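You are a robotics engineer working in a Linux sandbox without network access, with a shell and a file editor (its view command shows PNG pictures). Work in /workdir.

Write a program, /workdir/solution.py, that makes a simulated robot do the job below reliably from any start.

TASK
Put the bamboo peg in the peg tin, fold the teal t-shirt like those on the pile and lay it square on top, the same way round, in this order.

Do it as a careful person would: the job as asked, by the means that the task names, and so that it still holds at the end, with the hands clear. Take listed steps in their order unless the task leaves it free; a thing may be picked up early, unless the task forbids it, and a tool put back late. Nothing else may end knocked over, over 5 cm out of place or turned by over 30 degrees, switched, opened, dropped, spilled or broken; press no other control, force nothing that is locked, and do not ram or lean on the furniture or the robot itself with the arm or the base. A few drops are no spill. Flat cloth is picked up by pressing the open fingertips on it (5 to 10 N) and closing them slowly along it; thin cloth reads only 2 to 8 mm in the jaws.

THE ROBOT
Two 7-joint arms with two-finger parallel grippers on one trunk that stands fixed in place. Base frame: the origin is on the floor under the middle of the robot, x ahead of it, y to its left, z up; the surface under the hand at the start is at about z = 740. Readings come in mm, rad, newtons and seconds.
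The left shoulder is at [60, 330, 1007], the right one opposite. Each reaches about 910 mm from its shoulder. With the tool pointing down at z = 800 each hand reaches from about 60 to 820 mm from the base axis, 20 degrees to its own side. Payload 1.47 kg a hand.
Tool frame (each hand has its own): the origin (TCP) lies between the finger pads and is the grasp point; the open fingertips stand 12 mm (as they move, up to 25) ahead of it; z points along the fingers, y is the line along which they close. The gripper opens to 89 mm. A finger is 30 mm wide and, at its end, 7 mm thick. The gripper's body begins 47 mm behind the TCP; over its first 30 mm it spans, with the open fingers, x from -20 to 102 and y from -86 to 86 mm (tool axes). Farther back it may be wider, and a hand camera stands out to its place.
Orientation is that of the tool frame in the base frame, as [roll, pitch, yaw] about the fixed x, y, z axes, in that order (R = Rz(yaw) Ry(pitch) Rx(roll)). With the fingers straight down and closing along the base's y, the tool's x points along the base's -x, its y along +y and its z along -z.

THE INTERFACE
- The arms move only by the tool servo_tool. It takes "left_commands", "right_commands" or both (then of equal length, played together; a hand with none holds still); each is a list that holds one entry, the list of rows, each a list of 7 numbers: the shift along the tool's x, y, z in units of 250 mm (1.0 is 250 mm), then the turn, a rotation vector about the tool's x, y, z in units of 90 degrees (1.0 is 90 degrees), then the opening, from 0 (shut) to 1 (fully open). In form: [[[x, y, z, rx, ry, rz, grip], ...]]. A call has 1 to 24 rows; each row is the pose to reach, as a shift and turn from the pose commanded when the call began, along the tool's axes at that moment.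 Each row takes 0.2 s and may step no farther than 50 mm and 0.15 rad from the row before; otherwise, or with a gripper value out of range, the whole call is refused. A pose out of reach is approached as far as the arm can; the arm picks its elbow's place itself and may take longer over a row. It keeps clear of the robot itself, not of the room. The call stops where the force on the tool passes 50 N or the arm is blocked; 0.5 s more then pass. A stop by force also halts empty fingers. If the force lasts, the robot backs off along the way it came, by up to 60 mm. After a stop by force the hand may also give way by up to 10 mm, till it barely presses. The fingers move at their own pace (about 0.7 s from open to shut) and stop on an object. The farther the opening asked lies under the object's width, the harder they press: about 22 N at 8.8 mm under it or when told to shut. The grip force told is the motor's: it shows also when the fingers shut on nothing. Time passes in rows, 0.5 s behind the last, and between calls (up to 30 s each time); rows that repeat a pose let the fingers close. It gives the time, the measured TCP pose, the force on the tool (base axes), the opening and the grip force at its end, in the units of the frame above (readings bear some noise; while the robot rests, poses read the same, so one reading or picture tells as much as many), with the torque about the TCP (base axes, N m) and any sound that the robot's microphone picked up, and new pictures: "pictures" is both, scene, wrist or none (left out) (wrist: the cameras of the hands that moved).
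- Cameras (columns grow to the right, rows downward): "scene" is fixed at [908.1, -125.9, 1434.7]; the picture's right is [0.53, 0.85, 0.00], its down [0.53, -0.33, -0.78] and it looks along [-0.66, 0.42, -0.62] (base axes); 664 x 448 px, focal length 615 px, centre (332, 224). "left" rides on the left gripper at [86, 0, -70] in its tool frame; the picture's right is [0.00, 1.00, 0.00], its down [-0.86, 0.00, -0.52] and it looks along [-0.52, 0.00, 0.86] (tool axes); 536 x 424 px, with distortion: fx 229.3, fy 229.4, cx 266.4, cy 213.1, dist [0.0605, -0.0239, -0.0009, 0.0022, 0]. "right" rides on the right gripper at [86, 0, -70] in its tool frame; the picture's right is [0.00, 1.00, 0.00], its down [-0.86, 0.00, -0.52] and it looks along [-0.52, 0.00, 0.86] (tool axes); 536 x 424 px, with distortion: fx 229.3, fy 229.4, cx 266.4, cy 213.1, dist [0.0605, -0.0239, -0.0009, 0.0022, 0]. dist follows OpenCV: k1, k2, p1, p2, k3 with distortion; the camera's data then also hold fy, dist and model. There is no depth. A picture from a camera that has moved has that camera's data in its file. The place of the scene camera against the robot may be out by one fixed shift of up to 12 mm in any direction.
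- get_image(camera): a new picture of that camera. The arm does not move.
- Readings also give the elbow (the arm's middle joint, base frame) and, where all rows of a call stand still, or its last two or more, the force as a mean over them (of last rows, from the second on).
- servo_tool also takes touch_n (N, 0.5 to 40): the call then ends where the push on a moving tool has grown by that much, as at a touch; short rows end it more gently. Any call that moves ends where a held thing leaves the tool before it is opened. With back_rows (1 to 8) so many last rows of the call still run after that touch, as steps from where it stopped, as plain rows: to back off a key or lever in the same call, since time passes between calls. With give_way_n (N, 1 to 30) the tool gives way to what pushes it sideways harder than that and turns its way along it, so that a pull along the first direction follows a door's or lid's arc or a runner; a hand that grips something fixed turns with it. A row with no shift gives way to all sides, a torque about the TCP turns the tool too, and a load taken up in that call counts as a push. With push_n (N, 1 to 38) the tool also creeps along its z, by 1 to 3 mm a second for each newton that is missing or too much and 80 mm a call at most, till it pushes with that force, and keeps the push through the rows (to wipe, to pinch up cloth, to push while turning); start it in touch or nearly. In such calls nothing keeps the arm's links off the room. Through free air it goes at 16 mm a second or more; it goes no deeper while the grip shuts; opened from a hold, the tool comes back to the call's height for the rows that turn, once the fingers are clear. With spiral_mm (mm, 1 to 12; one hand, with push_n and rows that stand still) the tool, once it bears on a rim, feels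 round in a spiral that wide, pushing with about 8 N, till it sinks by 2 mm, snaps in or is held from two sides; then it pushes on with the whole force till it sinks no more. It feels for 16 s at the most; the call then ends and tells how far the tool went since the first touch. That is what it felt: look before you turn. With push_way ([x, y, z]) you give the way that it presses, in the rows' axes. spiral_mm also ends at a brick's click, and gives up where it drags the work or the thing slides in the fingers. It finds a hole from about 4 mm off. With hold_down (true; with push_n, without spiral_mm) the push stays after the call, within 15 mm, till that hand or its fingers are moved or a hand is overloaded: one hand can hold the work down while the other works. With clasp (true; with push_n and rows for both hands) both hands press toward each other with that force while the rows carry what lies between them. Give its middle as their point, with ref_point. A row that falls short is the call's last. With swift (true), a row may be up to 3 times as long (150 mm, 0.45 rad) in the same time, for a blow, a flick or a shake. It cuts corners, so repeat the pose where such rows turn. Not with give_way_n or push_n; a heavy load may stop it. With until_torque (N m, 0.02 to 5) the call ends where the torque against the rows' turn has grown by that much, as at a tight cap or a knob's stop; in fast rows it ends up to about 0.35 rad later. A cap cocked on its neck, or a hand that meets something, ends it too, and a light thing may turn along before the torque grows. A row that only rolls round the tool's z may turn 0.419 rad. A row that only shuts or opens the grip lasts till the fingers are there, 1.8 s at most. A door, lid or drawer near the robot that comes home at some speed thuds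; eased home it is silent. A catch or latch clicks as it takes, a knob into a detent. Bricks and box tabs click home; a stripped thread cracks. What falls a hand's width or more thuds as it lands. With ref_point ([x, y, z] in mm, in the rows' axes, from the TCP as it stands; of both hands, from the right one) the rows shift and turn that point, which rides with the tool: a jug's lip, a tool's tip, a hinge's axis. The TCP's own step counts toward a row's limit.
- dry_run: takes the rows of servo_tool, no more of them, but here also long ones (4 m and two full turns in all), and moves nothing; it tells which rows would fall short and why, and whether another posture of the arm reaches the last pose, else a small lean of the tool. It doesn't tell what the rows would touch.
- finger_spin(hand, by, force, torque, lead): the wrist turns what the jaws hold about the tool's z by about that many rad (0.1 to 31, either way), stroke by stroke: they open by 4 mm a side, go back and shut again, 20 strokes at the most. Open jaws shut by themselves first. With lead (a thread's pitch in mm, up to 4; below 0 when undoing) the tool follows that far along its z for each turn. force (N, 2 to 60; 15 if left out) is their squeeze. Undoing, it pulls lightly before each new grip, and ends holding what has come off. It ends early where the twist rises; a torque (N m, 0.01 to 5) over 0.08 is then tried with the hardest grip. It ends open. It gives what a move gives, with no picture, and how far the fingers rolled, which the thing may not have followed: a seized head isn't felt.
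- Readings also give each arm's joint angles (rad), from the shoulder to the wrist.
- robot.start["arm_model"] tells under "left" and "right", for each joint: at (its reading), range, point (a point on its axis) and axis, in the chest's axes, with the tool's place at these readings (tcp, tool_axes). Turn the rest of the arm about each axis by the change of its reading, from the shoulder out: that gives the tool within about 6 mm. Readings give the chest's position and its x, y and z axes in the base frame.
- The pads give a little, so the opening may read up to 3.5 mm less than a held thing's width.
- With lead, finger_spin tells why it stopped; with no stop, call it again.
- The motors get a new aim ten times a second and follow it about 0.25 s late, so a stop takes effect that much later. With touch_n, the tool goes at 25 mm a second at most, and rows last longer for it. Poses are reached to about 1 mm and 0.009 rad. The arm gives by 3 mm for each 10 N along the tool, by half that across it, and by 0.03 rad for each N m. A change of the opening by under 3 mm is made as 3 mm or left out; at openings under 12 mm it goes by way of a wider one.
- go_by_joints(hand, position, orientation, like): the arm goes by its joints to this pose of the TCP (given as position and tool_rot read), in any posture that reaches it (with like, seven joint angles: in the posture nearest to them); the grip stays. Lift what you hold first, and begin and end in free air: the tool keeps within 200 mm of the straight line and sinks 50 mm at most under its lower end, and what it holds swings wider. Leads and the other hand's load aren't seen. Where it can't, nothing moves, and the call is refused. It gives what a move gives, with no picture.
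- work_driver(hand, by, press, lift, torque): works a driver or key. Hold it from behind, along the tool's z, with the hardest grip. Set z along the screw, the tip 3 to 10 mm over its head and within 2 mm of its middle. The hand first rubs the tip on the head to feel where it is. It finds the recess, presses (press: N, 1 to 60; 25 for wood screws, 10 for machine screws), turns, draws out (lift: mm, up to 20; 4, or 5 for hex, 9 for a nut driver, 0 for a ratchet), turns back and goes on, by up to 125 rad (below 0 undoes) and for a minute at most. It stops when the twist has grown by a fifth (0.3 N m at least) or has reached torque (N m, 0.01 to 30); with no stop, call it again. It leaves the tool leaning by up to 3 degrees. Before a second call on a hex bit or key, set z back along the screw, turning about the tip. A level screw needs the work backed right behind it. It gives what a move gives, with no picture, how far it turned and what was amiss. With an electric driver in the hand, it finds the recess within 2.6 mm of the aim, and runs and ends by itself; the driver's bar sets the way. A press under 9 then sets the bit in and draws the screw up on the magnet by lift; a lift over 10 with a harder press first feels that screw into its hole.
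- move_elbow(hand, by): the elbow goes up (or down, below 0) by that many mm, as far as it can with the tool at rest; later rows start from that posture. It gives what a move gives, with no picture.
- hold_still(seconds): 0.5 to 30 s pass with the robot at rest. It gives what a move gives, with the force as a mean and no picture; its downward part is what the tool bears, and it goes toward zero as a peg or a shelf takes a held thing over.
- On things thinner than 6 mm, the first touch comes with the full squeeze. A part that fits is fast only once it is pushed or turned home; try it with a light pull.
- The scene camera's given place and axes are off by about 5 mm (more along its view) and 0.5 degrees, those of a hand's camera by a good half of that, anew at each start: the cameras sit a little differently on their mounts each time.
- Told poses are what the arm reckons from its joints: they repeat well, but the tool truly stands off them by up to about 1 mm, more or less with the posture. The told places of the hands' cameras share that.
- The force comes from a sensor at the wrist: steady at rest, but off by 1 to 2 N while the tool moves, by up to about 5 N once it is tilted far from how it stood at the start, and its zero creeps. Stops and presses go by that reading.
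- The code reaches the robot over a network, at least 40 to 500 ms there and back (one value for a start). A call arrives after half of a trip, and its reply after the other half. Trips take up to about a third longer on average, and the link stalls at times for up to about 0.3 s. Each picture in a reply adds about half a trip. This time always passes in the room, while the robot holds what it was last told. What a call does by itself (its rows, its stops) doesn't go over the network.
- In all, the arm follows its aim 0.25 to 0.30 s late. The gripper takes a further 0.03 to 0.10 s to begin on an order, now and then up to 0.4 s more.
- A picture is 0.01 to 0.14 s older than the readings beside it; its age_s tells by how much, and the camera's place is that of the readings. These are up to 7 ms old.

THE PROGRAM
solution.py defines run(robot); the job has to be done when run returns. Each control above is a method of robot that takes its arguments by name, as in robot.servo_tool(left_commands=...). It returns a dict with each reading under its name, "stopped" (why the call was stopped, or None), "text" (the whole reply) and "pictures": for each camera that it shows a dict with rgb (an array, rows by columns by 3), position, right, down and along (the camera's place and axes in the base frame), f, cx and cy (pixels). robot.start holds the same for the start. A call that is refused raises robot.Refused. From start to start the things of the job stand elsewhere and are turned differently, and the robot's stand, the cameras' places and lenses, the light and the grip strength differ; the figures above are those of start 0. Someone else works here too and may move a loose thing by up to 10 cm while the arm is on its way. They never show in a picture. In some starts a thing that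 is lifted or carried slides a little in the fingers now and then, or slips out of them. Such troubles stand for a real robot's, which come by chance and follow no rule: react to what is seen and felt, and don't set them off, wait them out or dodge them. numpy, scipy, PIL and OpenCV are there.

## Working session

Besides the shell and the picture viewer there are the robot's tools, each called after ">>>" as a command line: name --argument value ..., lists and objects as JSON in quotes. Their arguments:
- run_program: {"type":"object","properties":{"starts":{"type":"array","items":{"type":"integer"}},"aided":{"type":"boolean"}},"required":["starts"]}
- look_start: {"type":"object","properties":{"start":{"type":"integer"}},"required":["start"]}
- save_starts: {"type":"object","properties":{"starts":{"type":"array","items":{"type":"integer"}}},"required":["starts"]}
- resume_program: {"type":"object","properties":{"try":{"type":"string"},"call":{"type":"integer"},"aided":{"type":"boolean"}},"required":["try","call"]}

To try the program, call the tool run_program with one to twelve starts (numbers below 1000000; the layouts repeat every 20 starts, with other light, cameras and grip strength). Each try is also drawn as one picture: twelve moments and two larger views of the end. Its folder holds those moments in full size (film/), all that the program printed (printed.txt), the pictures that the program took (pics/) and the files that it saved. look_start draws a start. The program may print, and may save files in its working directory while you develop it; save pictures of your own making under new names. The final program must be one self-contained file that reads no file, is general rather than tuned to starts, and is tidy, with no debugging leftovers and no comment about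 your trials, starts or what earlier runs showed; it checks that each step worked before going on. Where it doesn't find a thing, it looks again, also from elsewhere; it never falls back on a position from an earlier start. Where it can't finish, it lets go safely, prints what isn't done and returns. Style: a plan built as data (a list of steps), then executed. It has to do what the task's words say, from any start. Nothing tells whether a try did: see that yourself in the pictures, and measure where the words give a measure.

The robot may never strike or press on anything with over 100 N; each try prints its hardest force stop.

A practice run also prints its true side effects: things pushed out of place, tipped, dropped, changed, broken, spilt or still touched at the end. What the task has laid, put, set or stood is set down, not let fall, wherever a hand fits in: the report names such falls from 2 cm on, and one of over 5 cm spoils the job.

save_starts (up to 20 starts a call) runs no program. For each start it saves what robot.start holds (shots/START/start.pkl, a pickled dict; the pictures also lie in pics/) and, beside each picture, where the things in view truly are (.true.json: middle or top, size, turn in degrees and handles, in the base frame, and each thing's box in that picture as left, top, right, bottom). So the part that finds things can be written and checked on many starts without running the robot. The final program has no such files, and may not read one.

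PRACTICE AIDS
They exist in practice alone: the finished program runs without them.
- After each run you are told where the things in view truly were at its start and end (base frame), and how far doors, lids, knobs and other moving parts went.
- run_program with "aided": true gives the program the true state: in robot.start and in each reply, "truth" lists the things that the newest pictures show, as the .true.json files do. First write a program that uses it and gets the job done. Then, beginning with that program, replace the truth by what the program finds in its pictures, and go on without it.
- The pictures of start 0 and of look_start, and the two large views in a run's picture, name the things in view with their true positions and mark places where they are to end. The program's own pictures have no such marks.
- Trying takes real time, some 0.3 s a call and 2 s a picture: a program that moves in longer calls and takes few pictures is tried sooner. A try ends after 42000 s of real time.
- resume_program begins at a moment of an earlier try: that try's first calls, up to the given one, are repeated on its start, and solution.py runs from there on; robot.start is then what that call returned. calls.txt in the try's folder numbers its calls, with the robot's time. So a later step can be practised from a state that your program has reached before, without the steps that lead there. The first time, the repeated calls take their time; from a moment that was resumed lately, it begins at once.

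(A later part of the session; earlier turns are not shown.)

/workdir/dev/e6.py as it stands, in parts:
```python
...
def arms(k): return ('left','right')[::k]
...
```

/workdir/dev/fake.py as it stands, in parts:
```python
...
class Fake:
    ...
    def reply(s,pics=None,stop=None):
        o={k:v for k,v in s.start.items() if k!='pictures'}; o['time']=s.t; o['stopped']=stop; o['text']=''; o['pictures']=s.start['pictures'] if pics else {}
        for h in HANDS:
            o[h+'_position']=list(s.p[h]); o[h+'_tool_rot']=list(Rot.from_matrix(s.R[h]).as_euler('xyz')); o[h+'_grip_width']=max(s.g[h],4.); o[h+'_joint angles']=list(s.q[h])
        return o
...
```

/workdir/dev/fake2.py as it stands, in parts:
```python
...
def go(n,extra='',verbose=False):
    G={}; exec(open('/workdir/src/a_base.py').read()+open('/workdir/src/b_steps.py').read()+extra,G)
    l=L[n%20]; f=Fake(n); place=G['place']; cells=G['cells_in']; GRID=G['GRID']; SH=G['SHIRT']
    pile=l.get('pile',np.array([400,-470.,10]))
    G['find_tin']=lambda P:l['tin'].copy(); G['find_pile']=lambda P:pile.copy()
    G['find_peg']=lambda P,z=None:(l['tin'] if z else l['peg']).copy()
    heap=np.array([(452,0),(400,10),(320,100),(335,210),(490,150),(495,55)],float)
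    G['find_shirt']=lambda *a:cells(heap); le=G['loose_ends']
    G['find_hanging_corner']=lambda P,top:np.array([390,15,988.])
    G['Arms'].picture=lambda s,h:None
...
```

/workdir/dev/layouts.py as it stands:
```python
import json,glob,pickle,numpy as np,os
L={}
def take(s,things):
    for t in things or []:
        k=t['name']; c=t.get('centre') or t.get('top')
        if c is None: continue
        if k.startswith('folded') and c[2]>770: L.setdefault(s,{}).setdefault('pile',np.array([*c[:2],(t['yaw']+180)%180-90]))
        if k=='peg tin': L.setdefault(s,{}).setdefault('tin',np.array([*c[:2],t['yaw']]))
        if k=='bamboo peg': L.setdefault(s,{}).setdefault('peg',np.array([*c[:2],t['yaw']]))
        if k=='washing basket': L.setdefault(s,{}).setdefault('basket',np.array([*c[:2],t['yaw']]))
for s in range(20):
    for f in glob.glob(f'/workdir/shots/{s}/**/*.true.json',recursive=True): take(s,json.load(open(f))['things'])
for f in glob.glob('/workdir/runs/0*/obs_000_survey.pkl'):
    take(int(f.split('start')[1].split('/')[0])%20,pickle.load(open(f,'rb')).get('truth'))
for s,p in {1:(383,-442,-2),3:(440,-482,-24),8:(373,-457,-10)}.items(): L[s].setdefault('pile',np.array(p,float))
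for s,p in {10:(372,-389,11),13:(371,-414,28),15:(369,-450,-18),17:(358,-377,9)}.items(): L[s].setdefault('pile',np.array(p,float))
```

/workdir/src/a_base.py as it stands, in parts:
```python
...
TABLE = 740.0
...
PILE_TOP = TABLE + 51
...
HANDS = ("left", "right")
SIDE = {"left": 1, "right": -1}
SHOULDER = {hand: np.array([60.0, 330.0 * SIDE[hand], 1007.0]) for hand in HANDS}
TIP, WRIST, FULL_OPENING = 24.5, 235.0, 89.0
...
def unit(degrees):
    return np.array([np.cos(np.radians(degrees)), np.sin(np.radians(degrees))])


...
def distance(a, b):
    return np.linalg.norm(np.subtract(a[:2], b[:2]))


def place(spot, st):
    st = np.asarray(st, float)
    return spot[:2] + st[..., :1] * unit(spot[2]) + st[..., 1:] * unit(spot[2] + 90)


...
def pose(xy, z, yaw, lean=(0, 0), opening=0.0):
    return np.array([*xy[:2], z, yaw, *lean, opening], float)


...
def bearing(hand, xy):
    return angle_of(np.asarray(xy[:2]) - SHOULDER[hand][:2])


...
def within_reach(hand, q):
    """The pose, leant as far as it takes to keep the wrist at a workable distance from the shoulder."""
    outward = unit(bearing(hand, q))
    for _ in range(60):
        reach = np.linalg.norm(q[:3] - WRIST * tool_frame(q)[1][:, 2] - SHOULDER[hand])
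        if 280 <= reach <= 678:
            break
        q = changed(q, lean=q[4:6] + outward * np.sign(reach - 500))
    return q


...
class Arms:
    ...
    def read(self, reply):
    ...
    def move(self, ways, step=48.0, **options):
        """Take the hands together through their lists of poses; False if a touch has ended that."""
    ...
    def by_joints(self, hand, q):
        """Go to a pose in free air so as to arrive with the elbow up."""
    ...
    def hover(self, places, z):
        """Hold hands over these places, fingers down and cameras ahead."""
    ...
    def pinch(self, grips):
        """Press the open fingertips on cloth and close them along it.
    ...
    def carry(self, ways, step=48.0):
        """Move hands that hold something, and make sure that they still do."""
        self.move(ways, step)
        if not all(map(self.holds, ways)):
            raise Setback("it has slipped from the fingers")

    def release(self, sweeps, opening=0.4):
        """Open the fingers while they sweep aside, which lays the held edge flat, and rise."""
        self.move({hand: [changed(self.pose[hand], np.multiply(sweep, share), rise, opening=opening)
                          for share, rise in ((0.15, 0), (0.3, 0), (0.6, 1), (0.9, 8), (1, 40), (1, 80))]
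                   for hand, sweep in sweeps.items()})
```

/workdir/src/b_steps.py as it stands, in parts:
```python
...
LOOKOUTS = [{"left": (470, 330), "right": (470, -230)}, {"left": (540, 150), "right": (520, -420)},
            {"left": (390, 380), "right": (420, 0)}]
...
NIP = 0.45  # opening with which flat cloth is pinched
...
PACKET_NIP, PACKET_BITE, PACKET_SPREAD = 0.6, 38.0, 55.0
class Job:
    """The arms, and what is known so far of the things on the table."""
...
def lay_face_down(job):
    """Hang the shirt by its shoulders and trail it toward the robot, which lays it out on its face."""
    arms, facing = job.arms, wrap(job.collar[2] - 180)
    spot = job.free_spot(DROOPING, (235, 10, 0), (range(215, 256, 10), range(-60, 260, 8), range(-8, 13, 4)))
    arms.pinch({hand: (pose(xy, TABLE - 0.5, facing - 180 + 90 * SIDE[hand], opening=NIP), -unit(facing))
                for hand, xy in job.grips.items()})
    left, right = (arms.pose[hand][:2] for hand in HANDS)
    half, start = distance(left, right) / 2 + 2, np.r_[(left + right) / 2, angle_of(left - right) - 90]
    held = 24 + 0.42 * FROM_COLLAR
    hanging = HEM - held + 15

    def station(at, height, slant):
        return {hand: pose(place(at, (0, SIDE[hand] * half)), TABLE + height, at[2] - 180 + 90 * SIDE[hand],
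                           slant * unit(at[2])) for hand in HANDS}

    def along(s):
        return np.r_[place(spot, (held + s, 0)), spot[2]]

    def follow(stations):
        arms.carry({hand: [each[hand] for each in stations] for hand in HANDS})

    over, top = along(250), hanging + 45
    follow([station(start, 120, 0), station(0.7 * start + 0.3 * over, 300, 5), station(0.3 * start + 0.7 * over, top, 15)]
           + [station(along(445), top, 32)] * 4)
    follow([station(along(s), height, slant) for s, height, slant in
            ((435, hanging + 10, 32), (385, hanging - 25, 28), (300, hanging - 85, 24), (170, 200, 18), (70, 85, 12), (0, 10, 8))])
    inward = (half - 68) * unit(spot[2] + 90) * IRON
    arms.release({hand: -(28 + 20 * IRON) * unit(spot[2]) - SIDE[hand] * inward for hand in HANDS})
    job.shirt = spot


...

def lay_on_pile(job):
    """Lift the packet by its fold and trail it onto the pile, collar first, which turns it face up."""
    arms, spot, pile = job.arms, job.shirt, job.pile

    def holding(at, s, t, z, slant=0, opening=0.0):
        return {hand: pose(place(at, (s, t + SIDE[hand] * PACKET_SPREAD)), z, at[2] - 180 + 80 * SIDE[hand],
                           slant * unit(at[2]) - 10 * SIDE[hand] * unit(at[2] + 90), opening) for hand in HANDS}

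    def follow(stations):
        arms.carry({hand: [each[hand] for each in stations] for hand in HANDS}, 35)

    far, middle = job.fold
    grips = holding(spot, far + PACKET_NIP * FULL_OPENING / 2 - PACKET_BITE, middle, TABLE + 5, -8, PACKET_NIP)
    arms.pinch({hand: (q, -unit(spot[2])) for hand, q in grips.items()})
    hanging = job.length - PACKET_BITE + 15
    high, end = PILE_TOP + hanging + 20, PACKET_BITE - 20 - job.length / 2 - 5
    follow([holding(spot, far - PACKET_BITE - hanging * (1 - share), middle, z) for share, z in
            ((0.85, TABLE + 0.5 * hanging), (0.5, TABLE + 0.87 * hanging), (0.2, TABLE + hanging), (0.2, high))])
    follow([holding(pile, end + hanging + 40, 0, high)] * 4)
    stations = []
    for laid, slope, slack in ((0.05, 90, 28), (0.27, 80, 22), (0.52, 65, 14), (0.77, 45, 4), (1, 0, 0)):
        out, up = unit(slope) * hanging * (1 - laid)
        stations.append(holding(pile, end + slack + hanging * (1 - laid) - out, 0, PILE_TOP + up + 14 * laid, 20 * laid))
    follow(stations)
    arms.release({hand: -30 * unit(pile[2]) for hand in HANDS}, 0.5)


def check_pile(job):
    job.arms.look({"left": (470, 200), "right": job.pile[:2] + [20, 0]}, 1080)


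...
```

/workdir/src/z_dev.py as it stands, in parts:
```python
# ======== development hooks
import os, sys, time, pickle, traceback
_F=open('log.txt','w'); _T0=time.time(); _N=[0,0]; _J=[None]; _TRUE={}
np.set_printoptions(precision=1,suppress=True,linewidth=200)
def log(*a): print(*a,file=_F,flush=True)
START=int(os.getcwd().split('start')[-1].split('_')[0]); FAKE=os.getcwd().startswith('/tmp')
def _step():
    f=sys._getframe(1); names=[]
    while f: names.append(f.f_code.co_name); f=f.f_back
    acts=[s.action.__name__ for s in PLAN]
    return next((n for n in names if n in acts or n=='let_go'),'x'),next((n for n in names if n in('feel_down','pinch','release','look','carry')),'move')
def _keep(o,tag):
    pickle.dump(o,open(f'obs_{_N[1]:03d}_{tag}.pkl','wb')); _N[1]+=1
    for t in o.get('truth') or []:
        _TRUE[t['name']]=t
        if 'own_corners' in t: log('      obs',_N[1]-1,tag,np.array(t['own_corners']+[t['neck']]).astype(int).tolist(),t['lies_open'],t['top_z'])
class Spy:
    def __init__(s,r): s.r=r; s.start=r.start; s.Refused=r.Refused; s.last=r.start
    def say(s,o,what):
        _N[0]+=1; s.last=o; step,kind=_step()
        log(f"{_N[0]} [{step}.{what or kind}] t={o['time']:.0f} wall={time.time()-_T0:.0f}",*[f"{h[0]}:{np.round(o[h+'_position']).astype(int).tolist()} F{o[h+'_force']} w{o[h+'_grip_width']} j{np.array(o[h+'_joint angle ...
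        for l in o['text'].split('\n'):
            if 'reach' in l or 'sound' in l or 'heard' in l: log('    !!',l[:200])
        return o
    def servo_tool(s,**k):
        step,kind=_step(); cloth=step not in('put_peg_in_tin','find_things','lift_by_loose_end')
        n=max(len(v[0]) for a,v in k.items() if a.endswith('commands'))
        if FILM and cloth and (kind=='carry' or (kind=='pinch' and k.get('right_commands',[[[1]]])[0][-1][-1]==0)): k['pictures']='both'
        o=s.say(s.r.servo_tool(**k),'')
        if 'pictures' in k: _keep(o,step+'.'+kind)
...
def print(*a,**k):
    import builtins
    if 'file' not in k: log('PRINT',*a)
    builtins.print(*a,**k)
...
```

```bash
cd /workdir; python3 - <<'E'
s=open('src/a_base.py').read()
s=s.replace("for _ in range(60):\n        reach","for _ in range(75):\n        reach")
open('src/a_base.py','w').write(s)
s=open('src/b_steps.py').read()
s=s.replace('''pose(xy, TABLE - 0.5, facing - 180 + 90 * SIDE[hand], opening=NIP), -unit(facing))''','''pose(xy, TABLE - 0.5, facing - 180 + 90 * SIDE[hand] + 12 * (hand == "right"), opening=NIP), -unit(facing))''')
s=s.replace("TABLE + height, at[2] - 180 + 90 * SIDE[hand],\n                           slant * unit(at[2])) for hand in HANDS}","TABLE + height, at[2] - 180 + 70 * SIDE[hand],\n                           slant * unit(at[2])) for hand in HANDS}")
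a=s.index('def lay_on_pile'); b=s.index('def check_pile')
s=s[:a]+'''def holding_fold(spot, s, t, z, slant=0, opening=0.0):
    """Both hands side by side on the packet's fold, their wrists leaning apart and clear of the trunk."""
    poses = {}
    for hand, side in SIDE.items():
        xy = place(spot, (s, t + side * PACKET_SPREAD))
        yaw = np.clip(spot[2] + 85 * side, bearing(hand, xy) - 155, bearing(hand, xy) + 155) - 180
        lean = min(slant, (xy[0] - 265) / 4) * unit(spot[2]) - 10 * side * unit(spot[2] + 90)
        poses[hand] = pose(xy, z, yaw, lean, opening)
    return poses


def trailing_onto_pile(pile, length):
    """The stations from which the hanging packet is laid on the pile, the first high above it."""
    hanging, end = length - PACKET_BITE + 15, PACKET_BITE - 25 - length / 2
    reachable = max(s for s in range(0, 200, 4) if distance(place(pile, (s, PACKET_SPREAD)), SHOULDER["left"]) < 905 or not s)
    stations = [holding_fold(pile, min(end + hanging + 40, reachable), 0, PILE_TOP + hanging + 20)] * 4
    for laid, slope, slack in ((0.05, 90, 28), (0.27, 80, 22), (0.52, 65, 14), (0.77, 45, 4), (1, 0, 0)):
        out, up = unit(slope) * hanging * (1 - laid)
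        s = min(end + slack + hanging * (1 - laid) - out, reachable - 50 * laid)
        stations.append(holding_fold(pile, s, 0, PILE_TOP + up + 14 * laid, 20 * laid))
    return stations


def lay_on_pile(job):
    """Lift the packet by its fold and trail it onto the pile, collar first, which turns it face up."""
    arms, spot, (far, middle) = job.arms, job.shirt, job.fold
    grips = holding_fold(spot, far + PACKET_NIP * FULL_OPENING / 2 - PACKET_BITE, middle, TABLE + 5, -8, PACKET_NIP)
    arms.pinch({hand: (q, -unit(spot[2])) for hand, q in grips.items()})
    hanging = job.length - PACKET_BITE + 15
    arms.follow([holding_fold(spot, far - PACKET_BITE - hanging * back, middle, TABLE + hanging * up + extra) for back, up, extra in
                 ((0.15, 0.5, 0), (0.45, 0.87, 0), (0.65, 1, 0), (0.65, 1, PILE_TOP - TABLE + 20))], 35)
    stations = trailing_onto_pile(job.pile, job.length)
    arms.follow(stations[:4], 35)
    arms.follow(stations[4:], 35)
    arms.release({hand: -22 * unit(job.pile[2]) for hand in HANDS}, 0.5)


'''+s[b:]
s=s.replace('''    def follow(stations):
        arms.carry({hand: [each[hand] for each in stations] for hand in HANDS})

''','').replace("    follow([station","    arms.follow([station").replace('''           + [station(along(445)''','''                + [station(along(445)''').replace("            ((435, hanging","                 ((435, hanging")
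open('src/b_steps.py','w').write(s)
s=open('src/a_base.py').read()
s=s.replace('''    def release(self''','''    def follow(self, stations, step=48.0):
        """Carry with both hands through stations, each of which gives a pose for either hand."""
        self.carry({hand: [station[hand] for station in stations] for hand in HANDS}, step)

    def release(self''')
open('src/a_base.py','w').write(s)
import sys; sys.path.insert(0,'dev')
from layouts import L
P={n:l['pile'].tolist() for n,l in L.items() if 'pile' in l}
open('src/t_dry.py','w').write('PILES='+repr(P)+'''
import os
def run(robot):
    job=Job(robot); arms=job.arms; np.set_printoptions(precision=1,suppress=True); k=int(os.getcwd().split('start')[-1])//20%4
    for hand, xy in LOOKOUTS[0].items(): arms.by_joints(hand, pose(xy, 1170, -180))
    play=arms.play
    def spy(rows,o):
        play(rows,o); r=arms.reply
        for l in r['text'].split('\\n'):
            if 'reach' in l or 'short' in l or 'itself' in l: print('      !!',l[:170])
    arms.play=spy
    def go(tag,S):
        t=arms.reply['time']; W={h:[s[h] for s in S] for h in HANDS}
        try: arms.move(W,35)
        except Exception as e: print('   EXC',e)
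        r=arms.reply
        print('  ',tag,round(r['time']-t,1),*[f"{h[0]} err{np.linalg.norm((arms.pose[h]-within_reach(h,W[h][-1]))[:3]):.0f} lean{arms.pose[h][4:6]} j{np.array(r[h+'_joint angles'])[[2,3,6]]}" for h in HANDS])
    for n,p in PILES.items():
        if n%4!=k: continue
        p=np.array(p); print(n,p); spot=np.array([230,170 if p[1]>-250 else 12,0.])
        arms.hover({'left':(470,250),'right':(470,-150)},1100)
        go('up',[holding_fold(spot,170,0,960),holding_fold(spot,55,0,1005)])
        S=trailing_onto_pile(p,218); go('over',S[:1]); go('lay',S[4:])
        try: arms.release({h:-22*unit(p[2]) for h in HANDS},0.5)
        except Exception as e: print('   EXC',e)
        arms.hover({"left": (470, 200), "right": p[:2] + [20, 0]}, 1080)
''')
E
for n in 0 3 4 11 19 6 13; do python3 dev/fake2.py $n 2>&1 | cut -c1-170; done; cat src/a_base.py src/b_steps.py src/t_dry.py > solution.py
```

```text
start 0
   spot [370.  80.   0.] tin 138.0 board 31.0
   spot [235.  12.   0.] tin 183.0 board 47.0
   time 160 calls 64
start 3
   spot [370.  50.   0.] tin 45.0 board 103.0
   spot [235.  12.   0.] tin 42.0 board 140.0
   time 162 calls 63
start 4
   spot [270. 180.  -5.] tin 22.0 board 14.0
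   spot [215.  84.   8.] tin 18.0 board -1.0
   close call 53 [137, 11, 23, 23] [273. 151. 792.] [286.  31. 792.]
   close call 54 [131, 3, 23, 23] [246. 147. 872.] [259.  27. 872.]
   close call 55 [135, 0, 23, 23] [ 424.  255. 1214.] [ 424. -100. 1215.]
     62 lay_on_pile left [ 310. -167.  829.] j7 2.41 3.03 j4 2.09 j6 0.5 1.26
     63 lay_on_pile left [ 289. -172.  909.] j7 2.94 2.97 j4 2.1 j6 0.5 0.7
     64 check_pile left [ 470.  200. 1104.] j7 0.39 2.94 j4 2.18 j6 0.7 1.49
   time 161 calls 64
start 11
   spot [330. 250.  -5.] tin 32.0 board 28.0
   spot [215. 172.   0.] tin 37.0 board 24.0
   close call 38 [135, 11, 10, 15] [627. 331. 826.] [319. 364. 828.]
   close call 41 [126, 5, 10, 15] [627. 223. 775.] [338. 176. 778.]
     62 lay_on_pile left [ 290. -177.  829.] j7 2.68 3.01 j4 2.03 j6 0.59 1.11
     63 lay_on_pile left [ 271. -187.  909.] j7 2.88 2.93 j4 2.03 j6 0.59 0.79
   time 160 calls 64
start 19
   spot [270. 220. -15.] tin 8.0 board 10.0
   spot [255.  60.  12.] tin 12.0 board -23.0
     31 lay_face_down right [300. -32. 826.] j7 0.54 3.02 j4 2.54 j6 0.65 1.83
     32 lay_face_down right [300. -32. 770.] j7 2.78 3.04 j4 2.56 j6 0.52 0.61
   close call 44 [114, 11, 15, 10] [ 397. -107.  828.] [686. -10. 826.]
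   close call 45 [131, 0, 15, 10] [ 397. -107.  772.] [686. -10. 770.]
   close call 46 [137, 6, 15, 11] [408. -91. 766.] [682.   9. 764.]
   close call 47 [115, 1, 15, 11] [376.  82. 778.] [658.  90. 775.]
   close call 62 [133, 10, 23, 23] [ 323. -120.  828.] [ 304. -233.  829.]
   close call 63 [130, 3, 23, 23] [ 302. -115.  908.] [ 283. -227.  909.]
   close call 64 [133, 0, 23, 23] [ 470.  200. 1104.] [ 432. -203. 1104.]
   time 162 calls 64
start 6
   spot [270. 110.  -5.] tin 40.0 board 25.0
   spot [215.  36.   4.] tin 25.0 board 8.0
   time 159 calls 64
start 13
   spot [290.  30.   0.] tin 36.0 board 42.0
   spot [235. -28.   0.] tin 31.0 board 28.0
   time 159 calls 63
```

>>> run_program --starts '[0,20,40,60]' --aided true

```text
start 0: the program ran to its end; ended at 112 s after 34 calls; force stops 0; side effects: none; picture: runs/014_start0/film.png
truly, at the start (base frame, mm): bamboo peg middle [325.0, 359.0, 748.0], turned 177.0 degrees; peg tin top [519.0, 447.0, 744.0], turned -115.0 degrees; teal t-shirt middle [403.0, 114.0, 772.0], its own corners (two of the hem, then the upper outer ends) [[324.0, 110.0, 741.0], [396.0, 118.0, 741.0], [452.0, 16.0, 741.0], [348.0, 191.0, 741.0]], the middle of its top edge [487.0, 92.0, 745.0], 21% lying open; peg tin middle [519.0, 447.0, 760.0], turned -115.0 degrees
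truly, at the end (base frame, mm): bamboo peg middle [325.0, 359.0, 748.0], turned 177.0 degrees; peg tin top [519.0, 447.0, 744.0], turned -115.0 degrees; teal t-shirt middle [403.0, 114.0, 772.0], its own corners (two of the hem, then the upper outer ends) [[324.0, 110.0, 741.0], [396.0, 118.0, 741.0], [452.0, 16.0, 741.0], [348.0, 191.0, 741.0]], the middle of its top edge [487.0, 92.0, 745.0], 21% lying open; folded teal t-shirt middle [388.0, -375.0, 780.0], turned -113.0 degrees; folded teal t-shirt middle [393.0, -381.0, 759.0], turned -116.0 degrees; shirt board middle [393.0, -381.0, 744.0], turned -115.0 degrees; peg tin middle [519.0, 447.0, 760.0], turned -115.0 degrees
0 [ 388. -375.  -23.]
   up 3.9 l err1 lean[  0.3 -10.3] j[0.5 2.4 1.9] r err2 lean[ 0.  10.1] j[0.3 2.4 2.1]
   over 3.8 l err2 lean[ 23.1 -49.8] j[0.4 1.2 2.1] r err4 lean[3.6 9.4] j[-0.4  1.9  1.4]
   lay 2.9 l err1 lean[  9.2 -14.6] j[0.3 1.7 2.5] r err1 lean[-10.5  12.7] j[-0.3  2.8  1.5]
4 [ 426. -201.   13.]
   up 4.5 l err2 lean[  0.2 -10. ] j[0.1 2.6 1.6] r err2 lean[-0.1 10. ] j[0.2 2.  2.5]
   over 4.1 l err1 lean[ 2.1 -9.5] j[0.5 1.1 2.5] r err2 lean[-2.2  9.9] j[-0.4  1.7  1.3]
   lay 3.9 l err2 lean[16.  -6.7] j[-0.1  2.1  3.1] r err2 lean[ 1.4 11.2] j[-0.4  2.9  1.3]
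8 [ 373. -457.  -10.]
   up 3.7 l err2 lean[  0.3 -10. ] j[-0.2  2.4  2.3] r err1 lean[0.3 9.7] j[-0.   2.4  2.3]
   over 4.7 l err2 lean[ 28.6 -60.2] j[0.1 1.  1.6] r err2 lean[ 1.5 10. ] j[-1.2  1.8  1. ]
   lay 3.7 l err1 lean[  5.9 -17.7] j[-0.4  1.2  2.3] r err1 lean[2.6 9.5] j[-1.   2.8  1.3]
12 [ 378. -201.    6.]
   up 4.5 l err1 lean[  0.2 -10. ] j[0.1 2.6 1.6] r err2 lean[-0.2 10.2] j[-0.3  2.   2.5]
   over 4.2 l err2 lean[  1.2 -10.2] j[0.5 1.3 2.5] r err1 lean[-0.8  9.8] j[-0.9  1.9  1.5]
   lay 3.7 l err1 lean[ 3.7 -9.7] j[0.6 2.2 2.9] r err3 lean[-13.    5.6] j[-0.7  2.8  1.7]
16 [ 405. -344.  -21.]
   up 4.5 l err1 lean[ -0.1 -10.1] j[0.4 2.4 2. ] r err2 lean[-0.2 10.3] j[0.3 2.4 2.1]
   over 3.8 l err2 lean[ 21.9 -44.1] j[0.4 1.2 2.1] r err2 lean[3.6 9.4] j[-0.4  1.9  1.5]
   lay 3.3 l err2 lean[ 12.6 -15.5] j[0.2 1.8 2.6] r err1 lean[-9.1  9.2] j[-0.3  2.8  1.6]

start 20: the program ran to its end; ended at 123 s after 32 calls; force stops 0; side effects: none; picture: runs/014_start20/film.png
truly, at the start (base frame, mm): bamboo peg middle [325.0, 359.0, 748.0], turned 177.0 degrees; peg tin top [519.0, 447.0, 744.0], turned -115.0 degrees; teal t-shirt middle [403.0, 114.0, 772.0], its own corners (two of the hem, then the upper outer ends) [[324.0, 110.0, 741.0], [396.0, 118.0, 741.0], [452.0, 16.0, 741.0], [348.0, 191.0, 741.0]], the middle of its top edge [487.0, 92.0, 745.0], 21% lying open; peg tin middle [519.0, 447.0, 760.0], turned -115.0 degrees
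truly, at the end (base frame, mm): bamboo peg middle [325.0, 359.0, 748.0], turned 177.0 degrees; peg tin top [519.0, 447.0, 744.0], turned -115.0 degrees; teal t-shirt middle [403.0, 114.0, 772.0], its own corners (two of the hem, then the upper outer ends) [[324.0, 110.0, 741.0], [396.0, 118.0, 741.0], [452.0, 16.0, 741.0], [348.0, 191.0, 741.0]], the middle of its top edge [487.0, 92.0, 745.0], 21% lying open; folded teal t-shirt middle [388.0, -375.0, 780.0], turned -113.0 degrees; folded teal t-shirt middle [393.0, -381.0, 759.0], turned -116.0 degrees; shirt board middle [393.0, -381.0, 744.0], turned -115.0 degrees; peg tin middle [519.0, 447.0, 760.0], turned -115.0 degrees
1 [ 383. -442.   -2.]
   up 4.8 l err1 lean[  0.  -10.1] j[0.4 2.4 1.9] r err1 lean[ 0. 10.] j[0.3 2.4 2.1]
   over 4.8 l err1 lean[ 25.4 -50.3] j[0.4 1.2 2.6] r err0 lean[0.3 9.9] j[-0.4  1.7  1. ]
   lay 4.1 l err1 lean[  8. -17.] j[0.3 1.2 2.9] r err1 lean[ 5.6 10.1] j[-0.6  2.9  0.8]
5 [ 441. -375.   28.]
   up 4.7 l err2 lean[-0.2 -9.7] j[0.4 2.4 2. ] r err1 lean[-0.2  9.8] j[0.2 2.4 2.2]
   over 4.3 l err3 lean[ 17.4 -24.3] j[0.5 1.2 2.9] r err2 lean[-4.8  8.9] j[-0.4  1.5  0.8]
   lay 4.1 l err2 lean[ 23.5 -12.5] j[-0.1  1.2  3.1] r err1 lean[13.1 18.2] j[-0.7  2.7  0. ]
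9 [ 373. -366.   16.]
   up 4.8 l err1 lean[ -0. -10.] j[-0.1  2.4  2.3] r err1 lean[-0.2  9.9] j[0.3 2.4 2.1]
   over 4.1 l err0 lean[ 11.7 -22.6] j[-0.   1.2  2.6] r err2 lean[-2.9  9.5] j[-0.4  1.8  1. ]
   lay 4.0 l err1 lean[ 3.1 -9.7] j[0.  1.3 2.7] r err2 lean[ 3.2 12.8] j[-0.6  2.9  0.7]
13 [ 371. -414.   28.]
   up 4.7 l err2 lean[-0.1 -9.8] j[0.1 2.4 2.2] r err3 lean[0.1 9.6] j[0.2 2.4 2.2]
   over 4.3 l err1 lean[ 13.6 -23.3] j[0.2 1.2 2.7] r err1 lean[-4.6  9. ] j[-0.6  1.8  0.7]
   lay 3.5 l err1 lean[  7.5 -21.8] j[0.2 1.2 2.9] r err1 lean[ 5.6 14.6] j[-1.   2.7  0.3]
17 [ 358. -377.    9.]
   up 4.6 l err1 lean[  0. -10.] j[0.3 2.4 2.1] r err1 lean[0.  9.8] j[0.2 2.4 2.2]
   over 4.3 l err2 lean[ 13.2 -27.3] j[0.4 1.2 2.7] r err1 lean[-1.6  9.9] j[-0.6  1.9  1. ]
   lay 4.2 l err1 lean[ -0.8 -10.6] j[0.4 1.3 2.8] r err1 lean[-3.6 11.9] j[-0.7  2.8  0.9]

start 40: the program ran to its end; ended at 89 s after 26 calls; force stops 0; side effects: none; picture: runs/014_start40/film.png
truly, at the start (base frame, mm): bamboo peg middle [325.0, 359.0, 748.0], turned 177.0 degrees; peg tin top [519.0, 447.0, 744.0], turned -115.0 degrees; teal t-shirt middle [403.0, 114.0, 772.0], its own corners (two of the hem, then the upper outer ends) [[324.0, 110.0, 741.0], [396.0, 118.0, 741.0], [452.0, 16.0, 741.0], [348.0, 191.0, 741.0]], the middle of its top edge [487.0, 92.0, 745.0], 21% lying open; peg tin middle [519.0, 447.0, 760.0], turned -115.0 degrees
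truly, at the end (base frame, mm): bamboo peg middle [325.0, 359.0, 748.0], turned 177.0 degrees; peg tin top [519.0, 447.0, 744.0], turned -115.0 degrees; teal t-shirt middle [403.0, 114.0, 772.0], its own corners (two of the hem, then the upper outer ends) [[324.0, 110.0, 741.0], [396.0, 118.0, 741.0], [452.0, 16.0, 741.0], [348.0, 191.0, 741.0]], the middle of its top edge [487.0, 92.0, 745.0], 21% lying open; folded teal t-shirt middle [388.0, -375.0, 780.0], turned -113.0 degrees; folded teal t-shirt middle [393.0, -381.0, 759.0], turned -116.0 degrees; shirt board middle [393.0, -381.0, 744.0], turned -115.0 degrees; peg tin middle [519.0, 447.0, 760.0], turned -115.0 degrees
2 [ 385. -335.   24.]
   up 3.9 l err1 lean[ 0.  -9.8] j[0.5 2.4 1.9] r err1 lean[-0.1  9.9] j[0.3 2.4 2.1]
   over 3.8 l err1 lean[  8.1 -14.6] j[0.7 1.2 2.9] r err2 lean[-4.1  8.9] j[-0.2  1.8  0.9]
   lay 4.0 l err3 lean[ 6.6 -8. ] j[0.5 1.4 3. ] r err1 lean[ 6.5 15.6] j[-0.5  2.9  0.4]
6 [ 361. -297.   19.]
   up 4.6 l err2 lean[  0.2 -10.1] j[0.5 2.4 1.9] r err2 lean[-0.  10.1] j[0.3 2.4 2.1]
   over 3.5 l err1 lean[ 3.2 -9.3] j[0.8 1.1 2.9] r err2 lean[-3.3  9.4] j[-0.2  1.9  1.1]
   lay 3.0 l err2 lean[  0.2 -10.5] j[0.5 1.7 2.9] r err1 lean[-7.4 13.3] j[-0.5  2.9  0.8]
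10 [ 372. -389.   11.]
   up 4.6 l err1 lean[ -0.3 -10. ] j[0.4 2.4 2. ] r err2 lean[-0.1  9.9] j[0.2 2.4 2.2]
   over 4.1 l err1 lean[ 15.7 -29.6] j[0.6 1.2 2.8] r err2 lean[-2.   9.9] j[-0.6  1.8  1. ]
   lay 3.6 l err0 lean[ 2.4 -9.7] j[0.5 1.2 2.9] r err1 lean[ 2.9 11.3] j[-0.8  2.9  0.8]
14 [ 436. -206.   23.]
   up 4.6 l err1 lean[ -0.2 -10. ] j[0.3 2.6 1.4] r err1 lean[ 0.  10.2] j[0.1 2.  2.5]
   over 4.4 l err1 lean[ 4.  -9.4] j[0.9 1.3 2.8] r err1 lean[-3.8  9.5] j[-0.4  1.5  1.1]
   lay 3.2 l err2 lean[18.3 -3.2] j[-0.2  1.9  3.1] r err1 lean[ 7.8 16.1] j[-0.6  2.9  0.9]

start 60: the program ran to its end; ended at 118 s after 34 calls; force stops 0; side effects: none; picture: runs/014_start60/film.png
truly, at the start (base frame, mm): bamboo peg middle [325.0, 359.0, 748.0], turned 177.0 degrees; peg tin top [519.0, 447.0, 744.0], turned -115.0 degrees; teal t-shirt middle [403.0, 114.0, 772.0], its own corners (two of the hem, then the upper outer ends) [[324.0, 110.0, 741.0], [396.0, 118.0, 741.0], [452.0, 16.0, 741.0], [348.0, 191.0, 741.0]], the middle of its top edge [487.0, 92.0, 745.0], 21% lying open; peg tin middle [519.0, 447.0, 760.0], turned -115.0 degrees
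truly, at the end (base frame, mm): bamboo peg middle [325.0, 359.0, 748.0], turned 177.0 degrees; peg tin top [519.0, 447.0, 744.0], turned -115.0 degrees; teal t-shirt middle [403.0, 114.0, 772.0], its own corners (two of the hem, then the upper outer ends) [[324.0, 110.0, 741.0], [396.0, 118.0, 741.0], [452.0, 16.0, 741.0], [348.0, 191.0, 741.0]], the middle of its top edge [487.0, 92.0, 745.0], 21% lying open; folded teal t-shirt middle [388.0, -375.0, 780.0], turned -113.0 degrees; folded teal t-shirt middle [393.0, -381.0, 759.0], turned -116.0 degrees; shirt board middle [393.0, -381.0, 744.0], turned -115.0 degrees; peg tin middle [519.0, 447.0, 760.0], turned -115.0 degrees
3 [ 440. -482.  -24.]
   up 4.6 l err1 lean[ -0.1 -10.1] j[0.4 2.4 1.9] r err1 lean[ 0.  10.4] j[0.4 2.4 2.1]
   over 4.1 l err3 lean[ 31.1 -70.8] j[0.5 1.  1.7] r err2 lean[4.  9.2] j[-0.5  1.9  1.3]
   lay 3.0 l err2 lean[ 17.2 -23.7] j[-0.3  1.2  2.2] r err1 lean[14.7  4.8] j[-0.6  2.9  1.2]
7 [ 376. -360.   27.]
   up 4.7 l err2 lean[ 0.3 -9.7] j[-0.1  2.4  2.3] r err2 lean[-0.  10.1] j[0.1 2.4 2.2]
   over 4.0 l err2 lean[  9.1 -15.7] j[-0.1  1.2  2.7] r err2 lean[-4.5  8.8] j[-0.5  1.8  0.9]
   lay 4.0 l err1 lean[ 4.6 -8.9] j[0.  1.2 2.7] r err1 lean[ 6.8 14.4] j[-0.9  2.8  0.5]
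11 [ 408. -181.   28.]
   up 4.6 l err2 lean[ -0.1 -10.2] j[-0.1  2.6  1.8] r err3 lean[ 0.2 10. ] j[0.2 2.  2.5]
   over 4.0 l err1 lean[ 4.8 -8.9] j[0.2 1.6 2.7] r err3 lean[-4.7  8.9] j[-0.3  1.6  1.2]
   lay 3.4 l err1 lean[11.8 -4.8] j[0.1 2.  3. ] r err2 lean[ 2.2 16.2] j[-0.5  2.9  0.9]
15 [ 369. -450.  -18.]
   up 4.6 l err0 lean[  0. -10.] j[0.  2.4 2.2] r err2 lean[ 0.2 10.2] j[0.1 2.4 2.2]
   over 4.8 l err2 lean[ 30.6 -65.8] j[0.4 1.  1.4] r err1 lean[2.9 9.3] j[-1.   1.8  1.2]
   lay 3.8 l err1 lean[  5.2 -14.9] j[-0.3  1.2  2.2] r err2 lean[-0.9 12.2] j[-0.9  2.8  1.4]
19 [ 412. -203.  -14.]
   up 3.8 l err2 lean[ 0.2 -9.8] j[0.1 2.6 1.6] r err1 lean[ 0.3 10. ] j[-0.3  2.   2.5]
   over 4.5 l err2 lean[  7.1 -19.6] j[0.4 1.2 2.1] r err3 lean[ 2.3 10.1] j[-0.9  1.9  1.7]
   lay 3.3 l err0 lean[ 13.9 -13.9] j[0.3 2.3 2.7] r err0 lean[-4.7  0.5] j[-0.5  2.9  2.3]
```

```bash
cd /workdir; cat runs/014_*/printed.txt | cut -c1-200
```

```text
0 [ 388. -375.  -23.]
   up 3.9 l err1 lean[  0.3 -10.3] j[0.5 2.4 1.9] r err2 lean[ 0.  10.1] j[0.3 2.4 2.1]
   over 3.8 l err2 lean[ 23.1 -49.8] j[0.4 1.2 2.1] r err4 lean[3.6 9.4] j[-0.4  1.9  1.4]
   lay 2.9 l err1 lean[  9.2 -14.6] j[0.3 1.7 2.5] r err1 lean[-10.5  12.7] j[-0.3  2.8  1.5]
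4 [ 426. -201.   13.]
   up 4.5 l err2 lean[  0.2 -10. ] j[0.1 2.6 1.6] r err2 lean[-0.1 10. ] j[0.2 2.  2.5]
   over 4.1 l err1 lean[ 2.1 -9.5] j[0.5 1.1 2.5] r err2 lean[-2.2  9.9] j[-0.4  1.7  1.3]
   lay 3.9 l err2 lean[16.  -6.7] j[-0.1  2.1  3.1] r err2 lean[ 1.4 11.2] j[-0.4  2.9  1.3]
8 [ 373. -457.  -10.]
   up 3.7 l err2 lean[  0.3 -10. ] j[-0.2  2.4  2.3] r err1 lean[0.3 9.7] j[-0.   2.4  2.3]
   over 4.7 l err2 lean[ 28.6 -60.2] j[0.1 1.  1.6] r err2 lean[ 1.5 10. ] j[-1.2  1.8  1. ]
   lay 3.7 l err1 lean[  5.9 -17.7] j[-0.4  1.2  2.3] r err1 lean[2.6 9.5] j[-1.   2.8  1.3]
12 [ 378. -201.    6.]
   up 4.5 l err1 lean[  0.2 -10. ] j[0.1 2.6 1.6] r err2 lean[-0.2 10.2] j[-0.3  2.   2.5]
   over 4.2 l err2 lean[  1.2 -10.2] j[0.5 1.3 2.5] r err1 lean[-0.8  9.8] j[-0.9  1.9  1.5]
   lay 3.7 l err1 lean[ 3.7 -9.7] j[0.6 2.2 2.9] r err3 lean[-13.    5.6] j[-0.7  2.8  1.7]
16 [ 405. -344.  -21.]
   up 4.5 l err1 lean[ -0.1 -10.1] j[0.4 2.4 2. ] r err2 lean[-0.2 10.3] j[0.3 2.4 2.1]
   over 3.8 l err2 lean[ 21.9 -44.1] j[0.4 1.2 2.1] r err2 lean[3.6 9.4] j[-0.4  1.9  1.5]
   lay 3.3 l err2 lean[ 12.6 -15.5] j[0.2 1.8 2.6] r err1 lean[-9.1  9.2] j[-0.3  2.8  1.6]
1 [ 383. -442.   -2.]
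   up 4.8 l err1 lean[  0.  -10.1] j[0.4 2.4 1.9] r err1 lean[ 0. 10.] j[0.3 2.4 2.1]
   over 4.8 l err1 lean[ 25.4 -50.3] j[0.4 1.2 2.6] r err0 lean[0.3 9.9] j[-0.4  1.7  1. ]
   lay 4.1 l err1 lean[  8. -17.] j[0.3 1.2 2.9] r err1 lean[ 5.6 10.1] j[-0.6  2.9  0.8]
5 [ 441. -375.   28.]
   up 4.7 l err2 lean[-0.2 -9.7] j[0.4 2.4 2. ] r err1 lean[-0.2  9.8] j[0.2 2.4 2.2]
   over 4.3 l err3 lean[ 17.4 -24.3] j[0.5 1.2 2.9] r err2 lean[-4.8  8.9] j[-0.4  1.5  0.8]
   lay 4.1 l err2 lean[ 23.5 -12.5] j[-0.1  1.2  3.1] r err1 lean[13.1 18.2] j[-0.7  2.7  0. ]
9 [ 373. -366.   16.]
   up 4.8 l err1 lean[ -0. -10.] j[-0.1  2.4  2.3] r err1 lean[-0.2  9.9] j[0.3 2.4 2.1]
   over 4.1 l err0 lean[ 11.7 -22.6] j[-0.   1.2  2.6] r err2 lean[-2.9  9.5] j[-0.4  1.8  1. ]
   lay 4.0 l err1 lean[ 3.1 -9.7] j[0.  1.3 2.7] r err2 lean[ 3.2 12.8] j[-0.6  2.9  0.7]
13 [ 371. -414.   28.]
   up 4.7 l err2 lean[-0.1 -9.8] j[0.1 2.4 2.2] r err3 lean[0.1 9.6] j[0.2 2.4 2.2]
   over 4.3 l err1 lean[ 13.6 -23.3] j[0.2 1.2 2.7] r err1 lean[-4.6  9. ] j[-0.6  1.8  0.7]
   lay 3.5 l err1 lean[  7.5 -21.8] j[0.2 1.2 2.9] r err1 lean[ 5.6 14.6] j[-1.   2.7  0.3]
17 [ 358. -377.    9.]
   up 4.6 l err1 lean[  0. -10.] j[0.3 2.4 2.1] r err1 lean[0.  9.8] j[0.2 2.4 2.2]
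   over 4.3 l err2 lean[ 13.2 -27.3] j[0.4 1.2 2.7] r err1 lean[-1.6  9.9] j[-0.6  1.9  1. ]
   lay 4.2 l err1 lean[ -0.8 -10.6] j[0.4 1.3 2.8] r err1 lean[-3.6 11.9] j[-0.7  2.8  0.9]
2 [ 385. -335.   24.]
   up 3.9 l err1 lean[ 0.  -9.8] j[0.5 2.4 1.9] r err1 lean[-0.1  9.9] j[0.3 2.4 2.1]
   over 3.8 l err1 lean[  8.1 -14.6] j[0.7 1.2 2.9] r err2 lean[-4.1  8.9] j[-0.2  1.8  0.9]
   lay 4.0 l err3 lean[ 6.6 -8. ] j[0.5 1.4 3. ] r err1 lean[ 6.5 15.6] j[-0.5  2.9  0.4]
6 [ 361. -297.   19.]
   up 4.6 l err2 lean[  0.2 -10.1] j[0.5 2.4 1.9] r err2 lean[-0.  10.1] j[0.3 2.4 2.1]
   over 3.5 l err1 lean[ 3.2 -9.3] j[0.8 1.1 2.9] r err2 lean[-3.3  9.4] j[-0.2  1.9  1.1]
   lay 3.0 l err2 lean[  0.2 -10.5] j[0.5 1.7 2.9] r err1 lean[-7.4 13.3] j[-0.5  2.9  0.8]
10 [ 372. -389.   11.]
   up 4.6 l err1 lean[ -0.3 -10. ] j[0.4 2.4 2. ] r err2 lean[-0.1  9.9] j[0.2 2.4 2.2]
   over 4.1 l err1 lean[ 15.7 -29.6] j[0.6 1.2 2.8] r err2 lean[-2.   9.9] j[-0.6  1.8  1. ]
   lay 3.6 l err0 lean[ 2.4 -9.7] j[0.5 1.2 2.9] r err1 lean[ 2.9 11.3] j[-0.8  2.9  0.8]
14 [ 436. -206.   23.]
   up 4.6 l err1 lean[ -0.2 -10. ] j[0.3 2.6 1.4] r err1 lean[ 0.  10.2] j[0.1 2.  2.5]
   over 4.4 l err1 lean[ 4.  -9.4] j[0.9 1.3 2.8] r err1 lean[-3.8  9.5] j[-0.4  1.5  1.1]
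   lay 3.2 l err2 lean[18.3 -3.2] j[-0.2  1.9  3.1] r err1 lean[ 7.8 16.1] j[-0.6  2.9  0.9]
3 [ 440. -482.  -24.]
   up 4.6 l err1 lean[ -0.1 -10.1] j[0.4 2.4 1.9] r err1 lean[ 0.  10.4] j[0.4 2.4 2.1]
   over 4.1 l err3 lean[ 31.1 -70.8] j[0.5 1.  1.7] r err2 lean[4.  9.2] j[-0.5  1.9  1.3]
   lay 3.0 l err2 lean[ 17.2 -23.7] j[-0.3  1.2  2.2] r err1 lean[14.7  4.8] j[-0.6  2.9  1.2]
7 [ 376. -360.   27.]
   up 4.7 l err2 lean[ 0.3 -9.7] j[-0.1  2.4  2.3] r err2 lean[-0.  10.1] j[0.1 2.4 2.2]
   over 4.0 l err2 lean[  9.1 -15.7] j[-0.1  1.2  2.7] r err2 lean[-4.5  8.8] j[-0.5  1.8  0.9]
   lay 4.0 l err1 lean[ 4.6 -8.9] j[0.  1.2 2.7] r err1 lean[ 6.8 14.4] j[-0.9  2.8  0.5]
11 [ 408. -181.   28.]
   up 4.6 l err2 lean[ -0.1 -10.2] j[-0.1  2.6  1.8] r err3 lean[ 0.2 10. ] j[0.2 2.  2.5]
   over 4.0 l err1 lean[ 4.8 -8.9] j[0.2 1.6 2.7] r err3 lean[-4.7  8.9] j[-0.3  1.6  1.2]
   lay 3.4 l err1 lean[11.8 -4.8] j[0.1 2.  3. ] r err2 lean[ 2.2 16.2] j[-0.5  2.9  0.9]
15 [ 369. -450.  -18.]
   up 4.6 l err0 lean[  0. -10.] j[0.  2.4 2.2] r err2 lean[ 0.2 10.2] j[0.1 2.4 2.2]
   over 4.8 l err2 lean[ 30.6 -65.8] j[0.4 1.  1.4] r err1 lean[2.9 9.3] j[-1.   1.8  1.2]
   lay 3.8 l err1 lean[  5.2 -14.9] j[-0.3  1.2  2.2] r err2 lean[-0.9 12.2] j[-0.9  2.8  1.4]
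19 [ 412. -203.  -14.]
   up 3.8 l err2 lean[ 0.2 -9.8] j[0.1 2.6 1.6] r err1 lean[ 0.3 10. ] j[-0.3  2.   2.5]
   over 4.5 l err2 lean[  7.1 -19.6] j[0.4 1.2 2.1] r err3 lean[ 2.3 10.1] j[-0.9  1.9  1.7]
   lay 3.3 l err0 lean[ 13.9 -13.9] j[0.3 2.3 2.7] r err0 lean[-4.7  0.5] j[-0.5  2.9  2.3]
```

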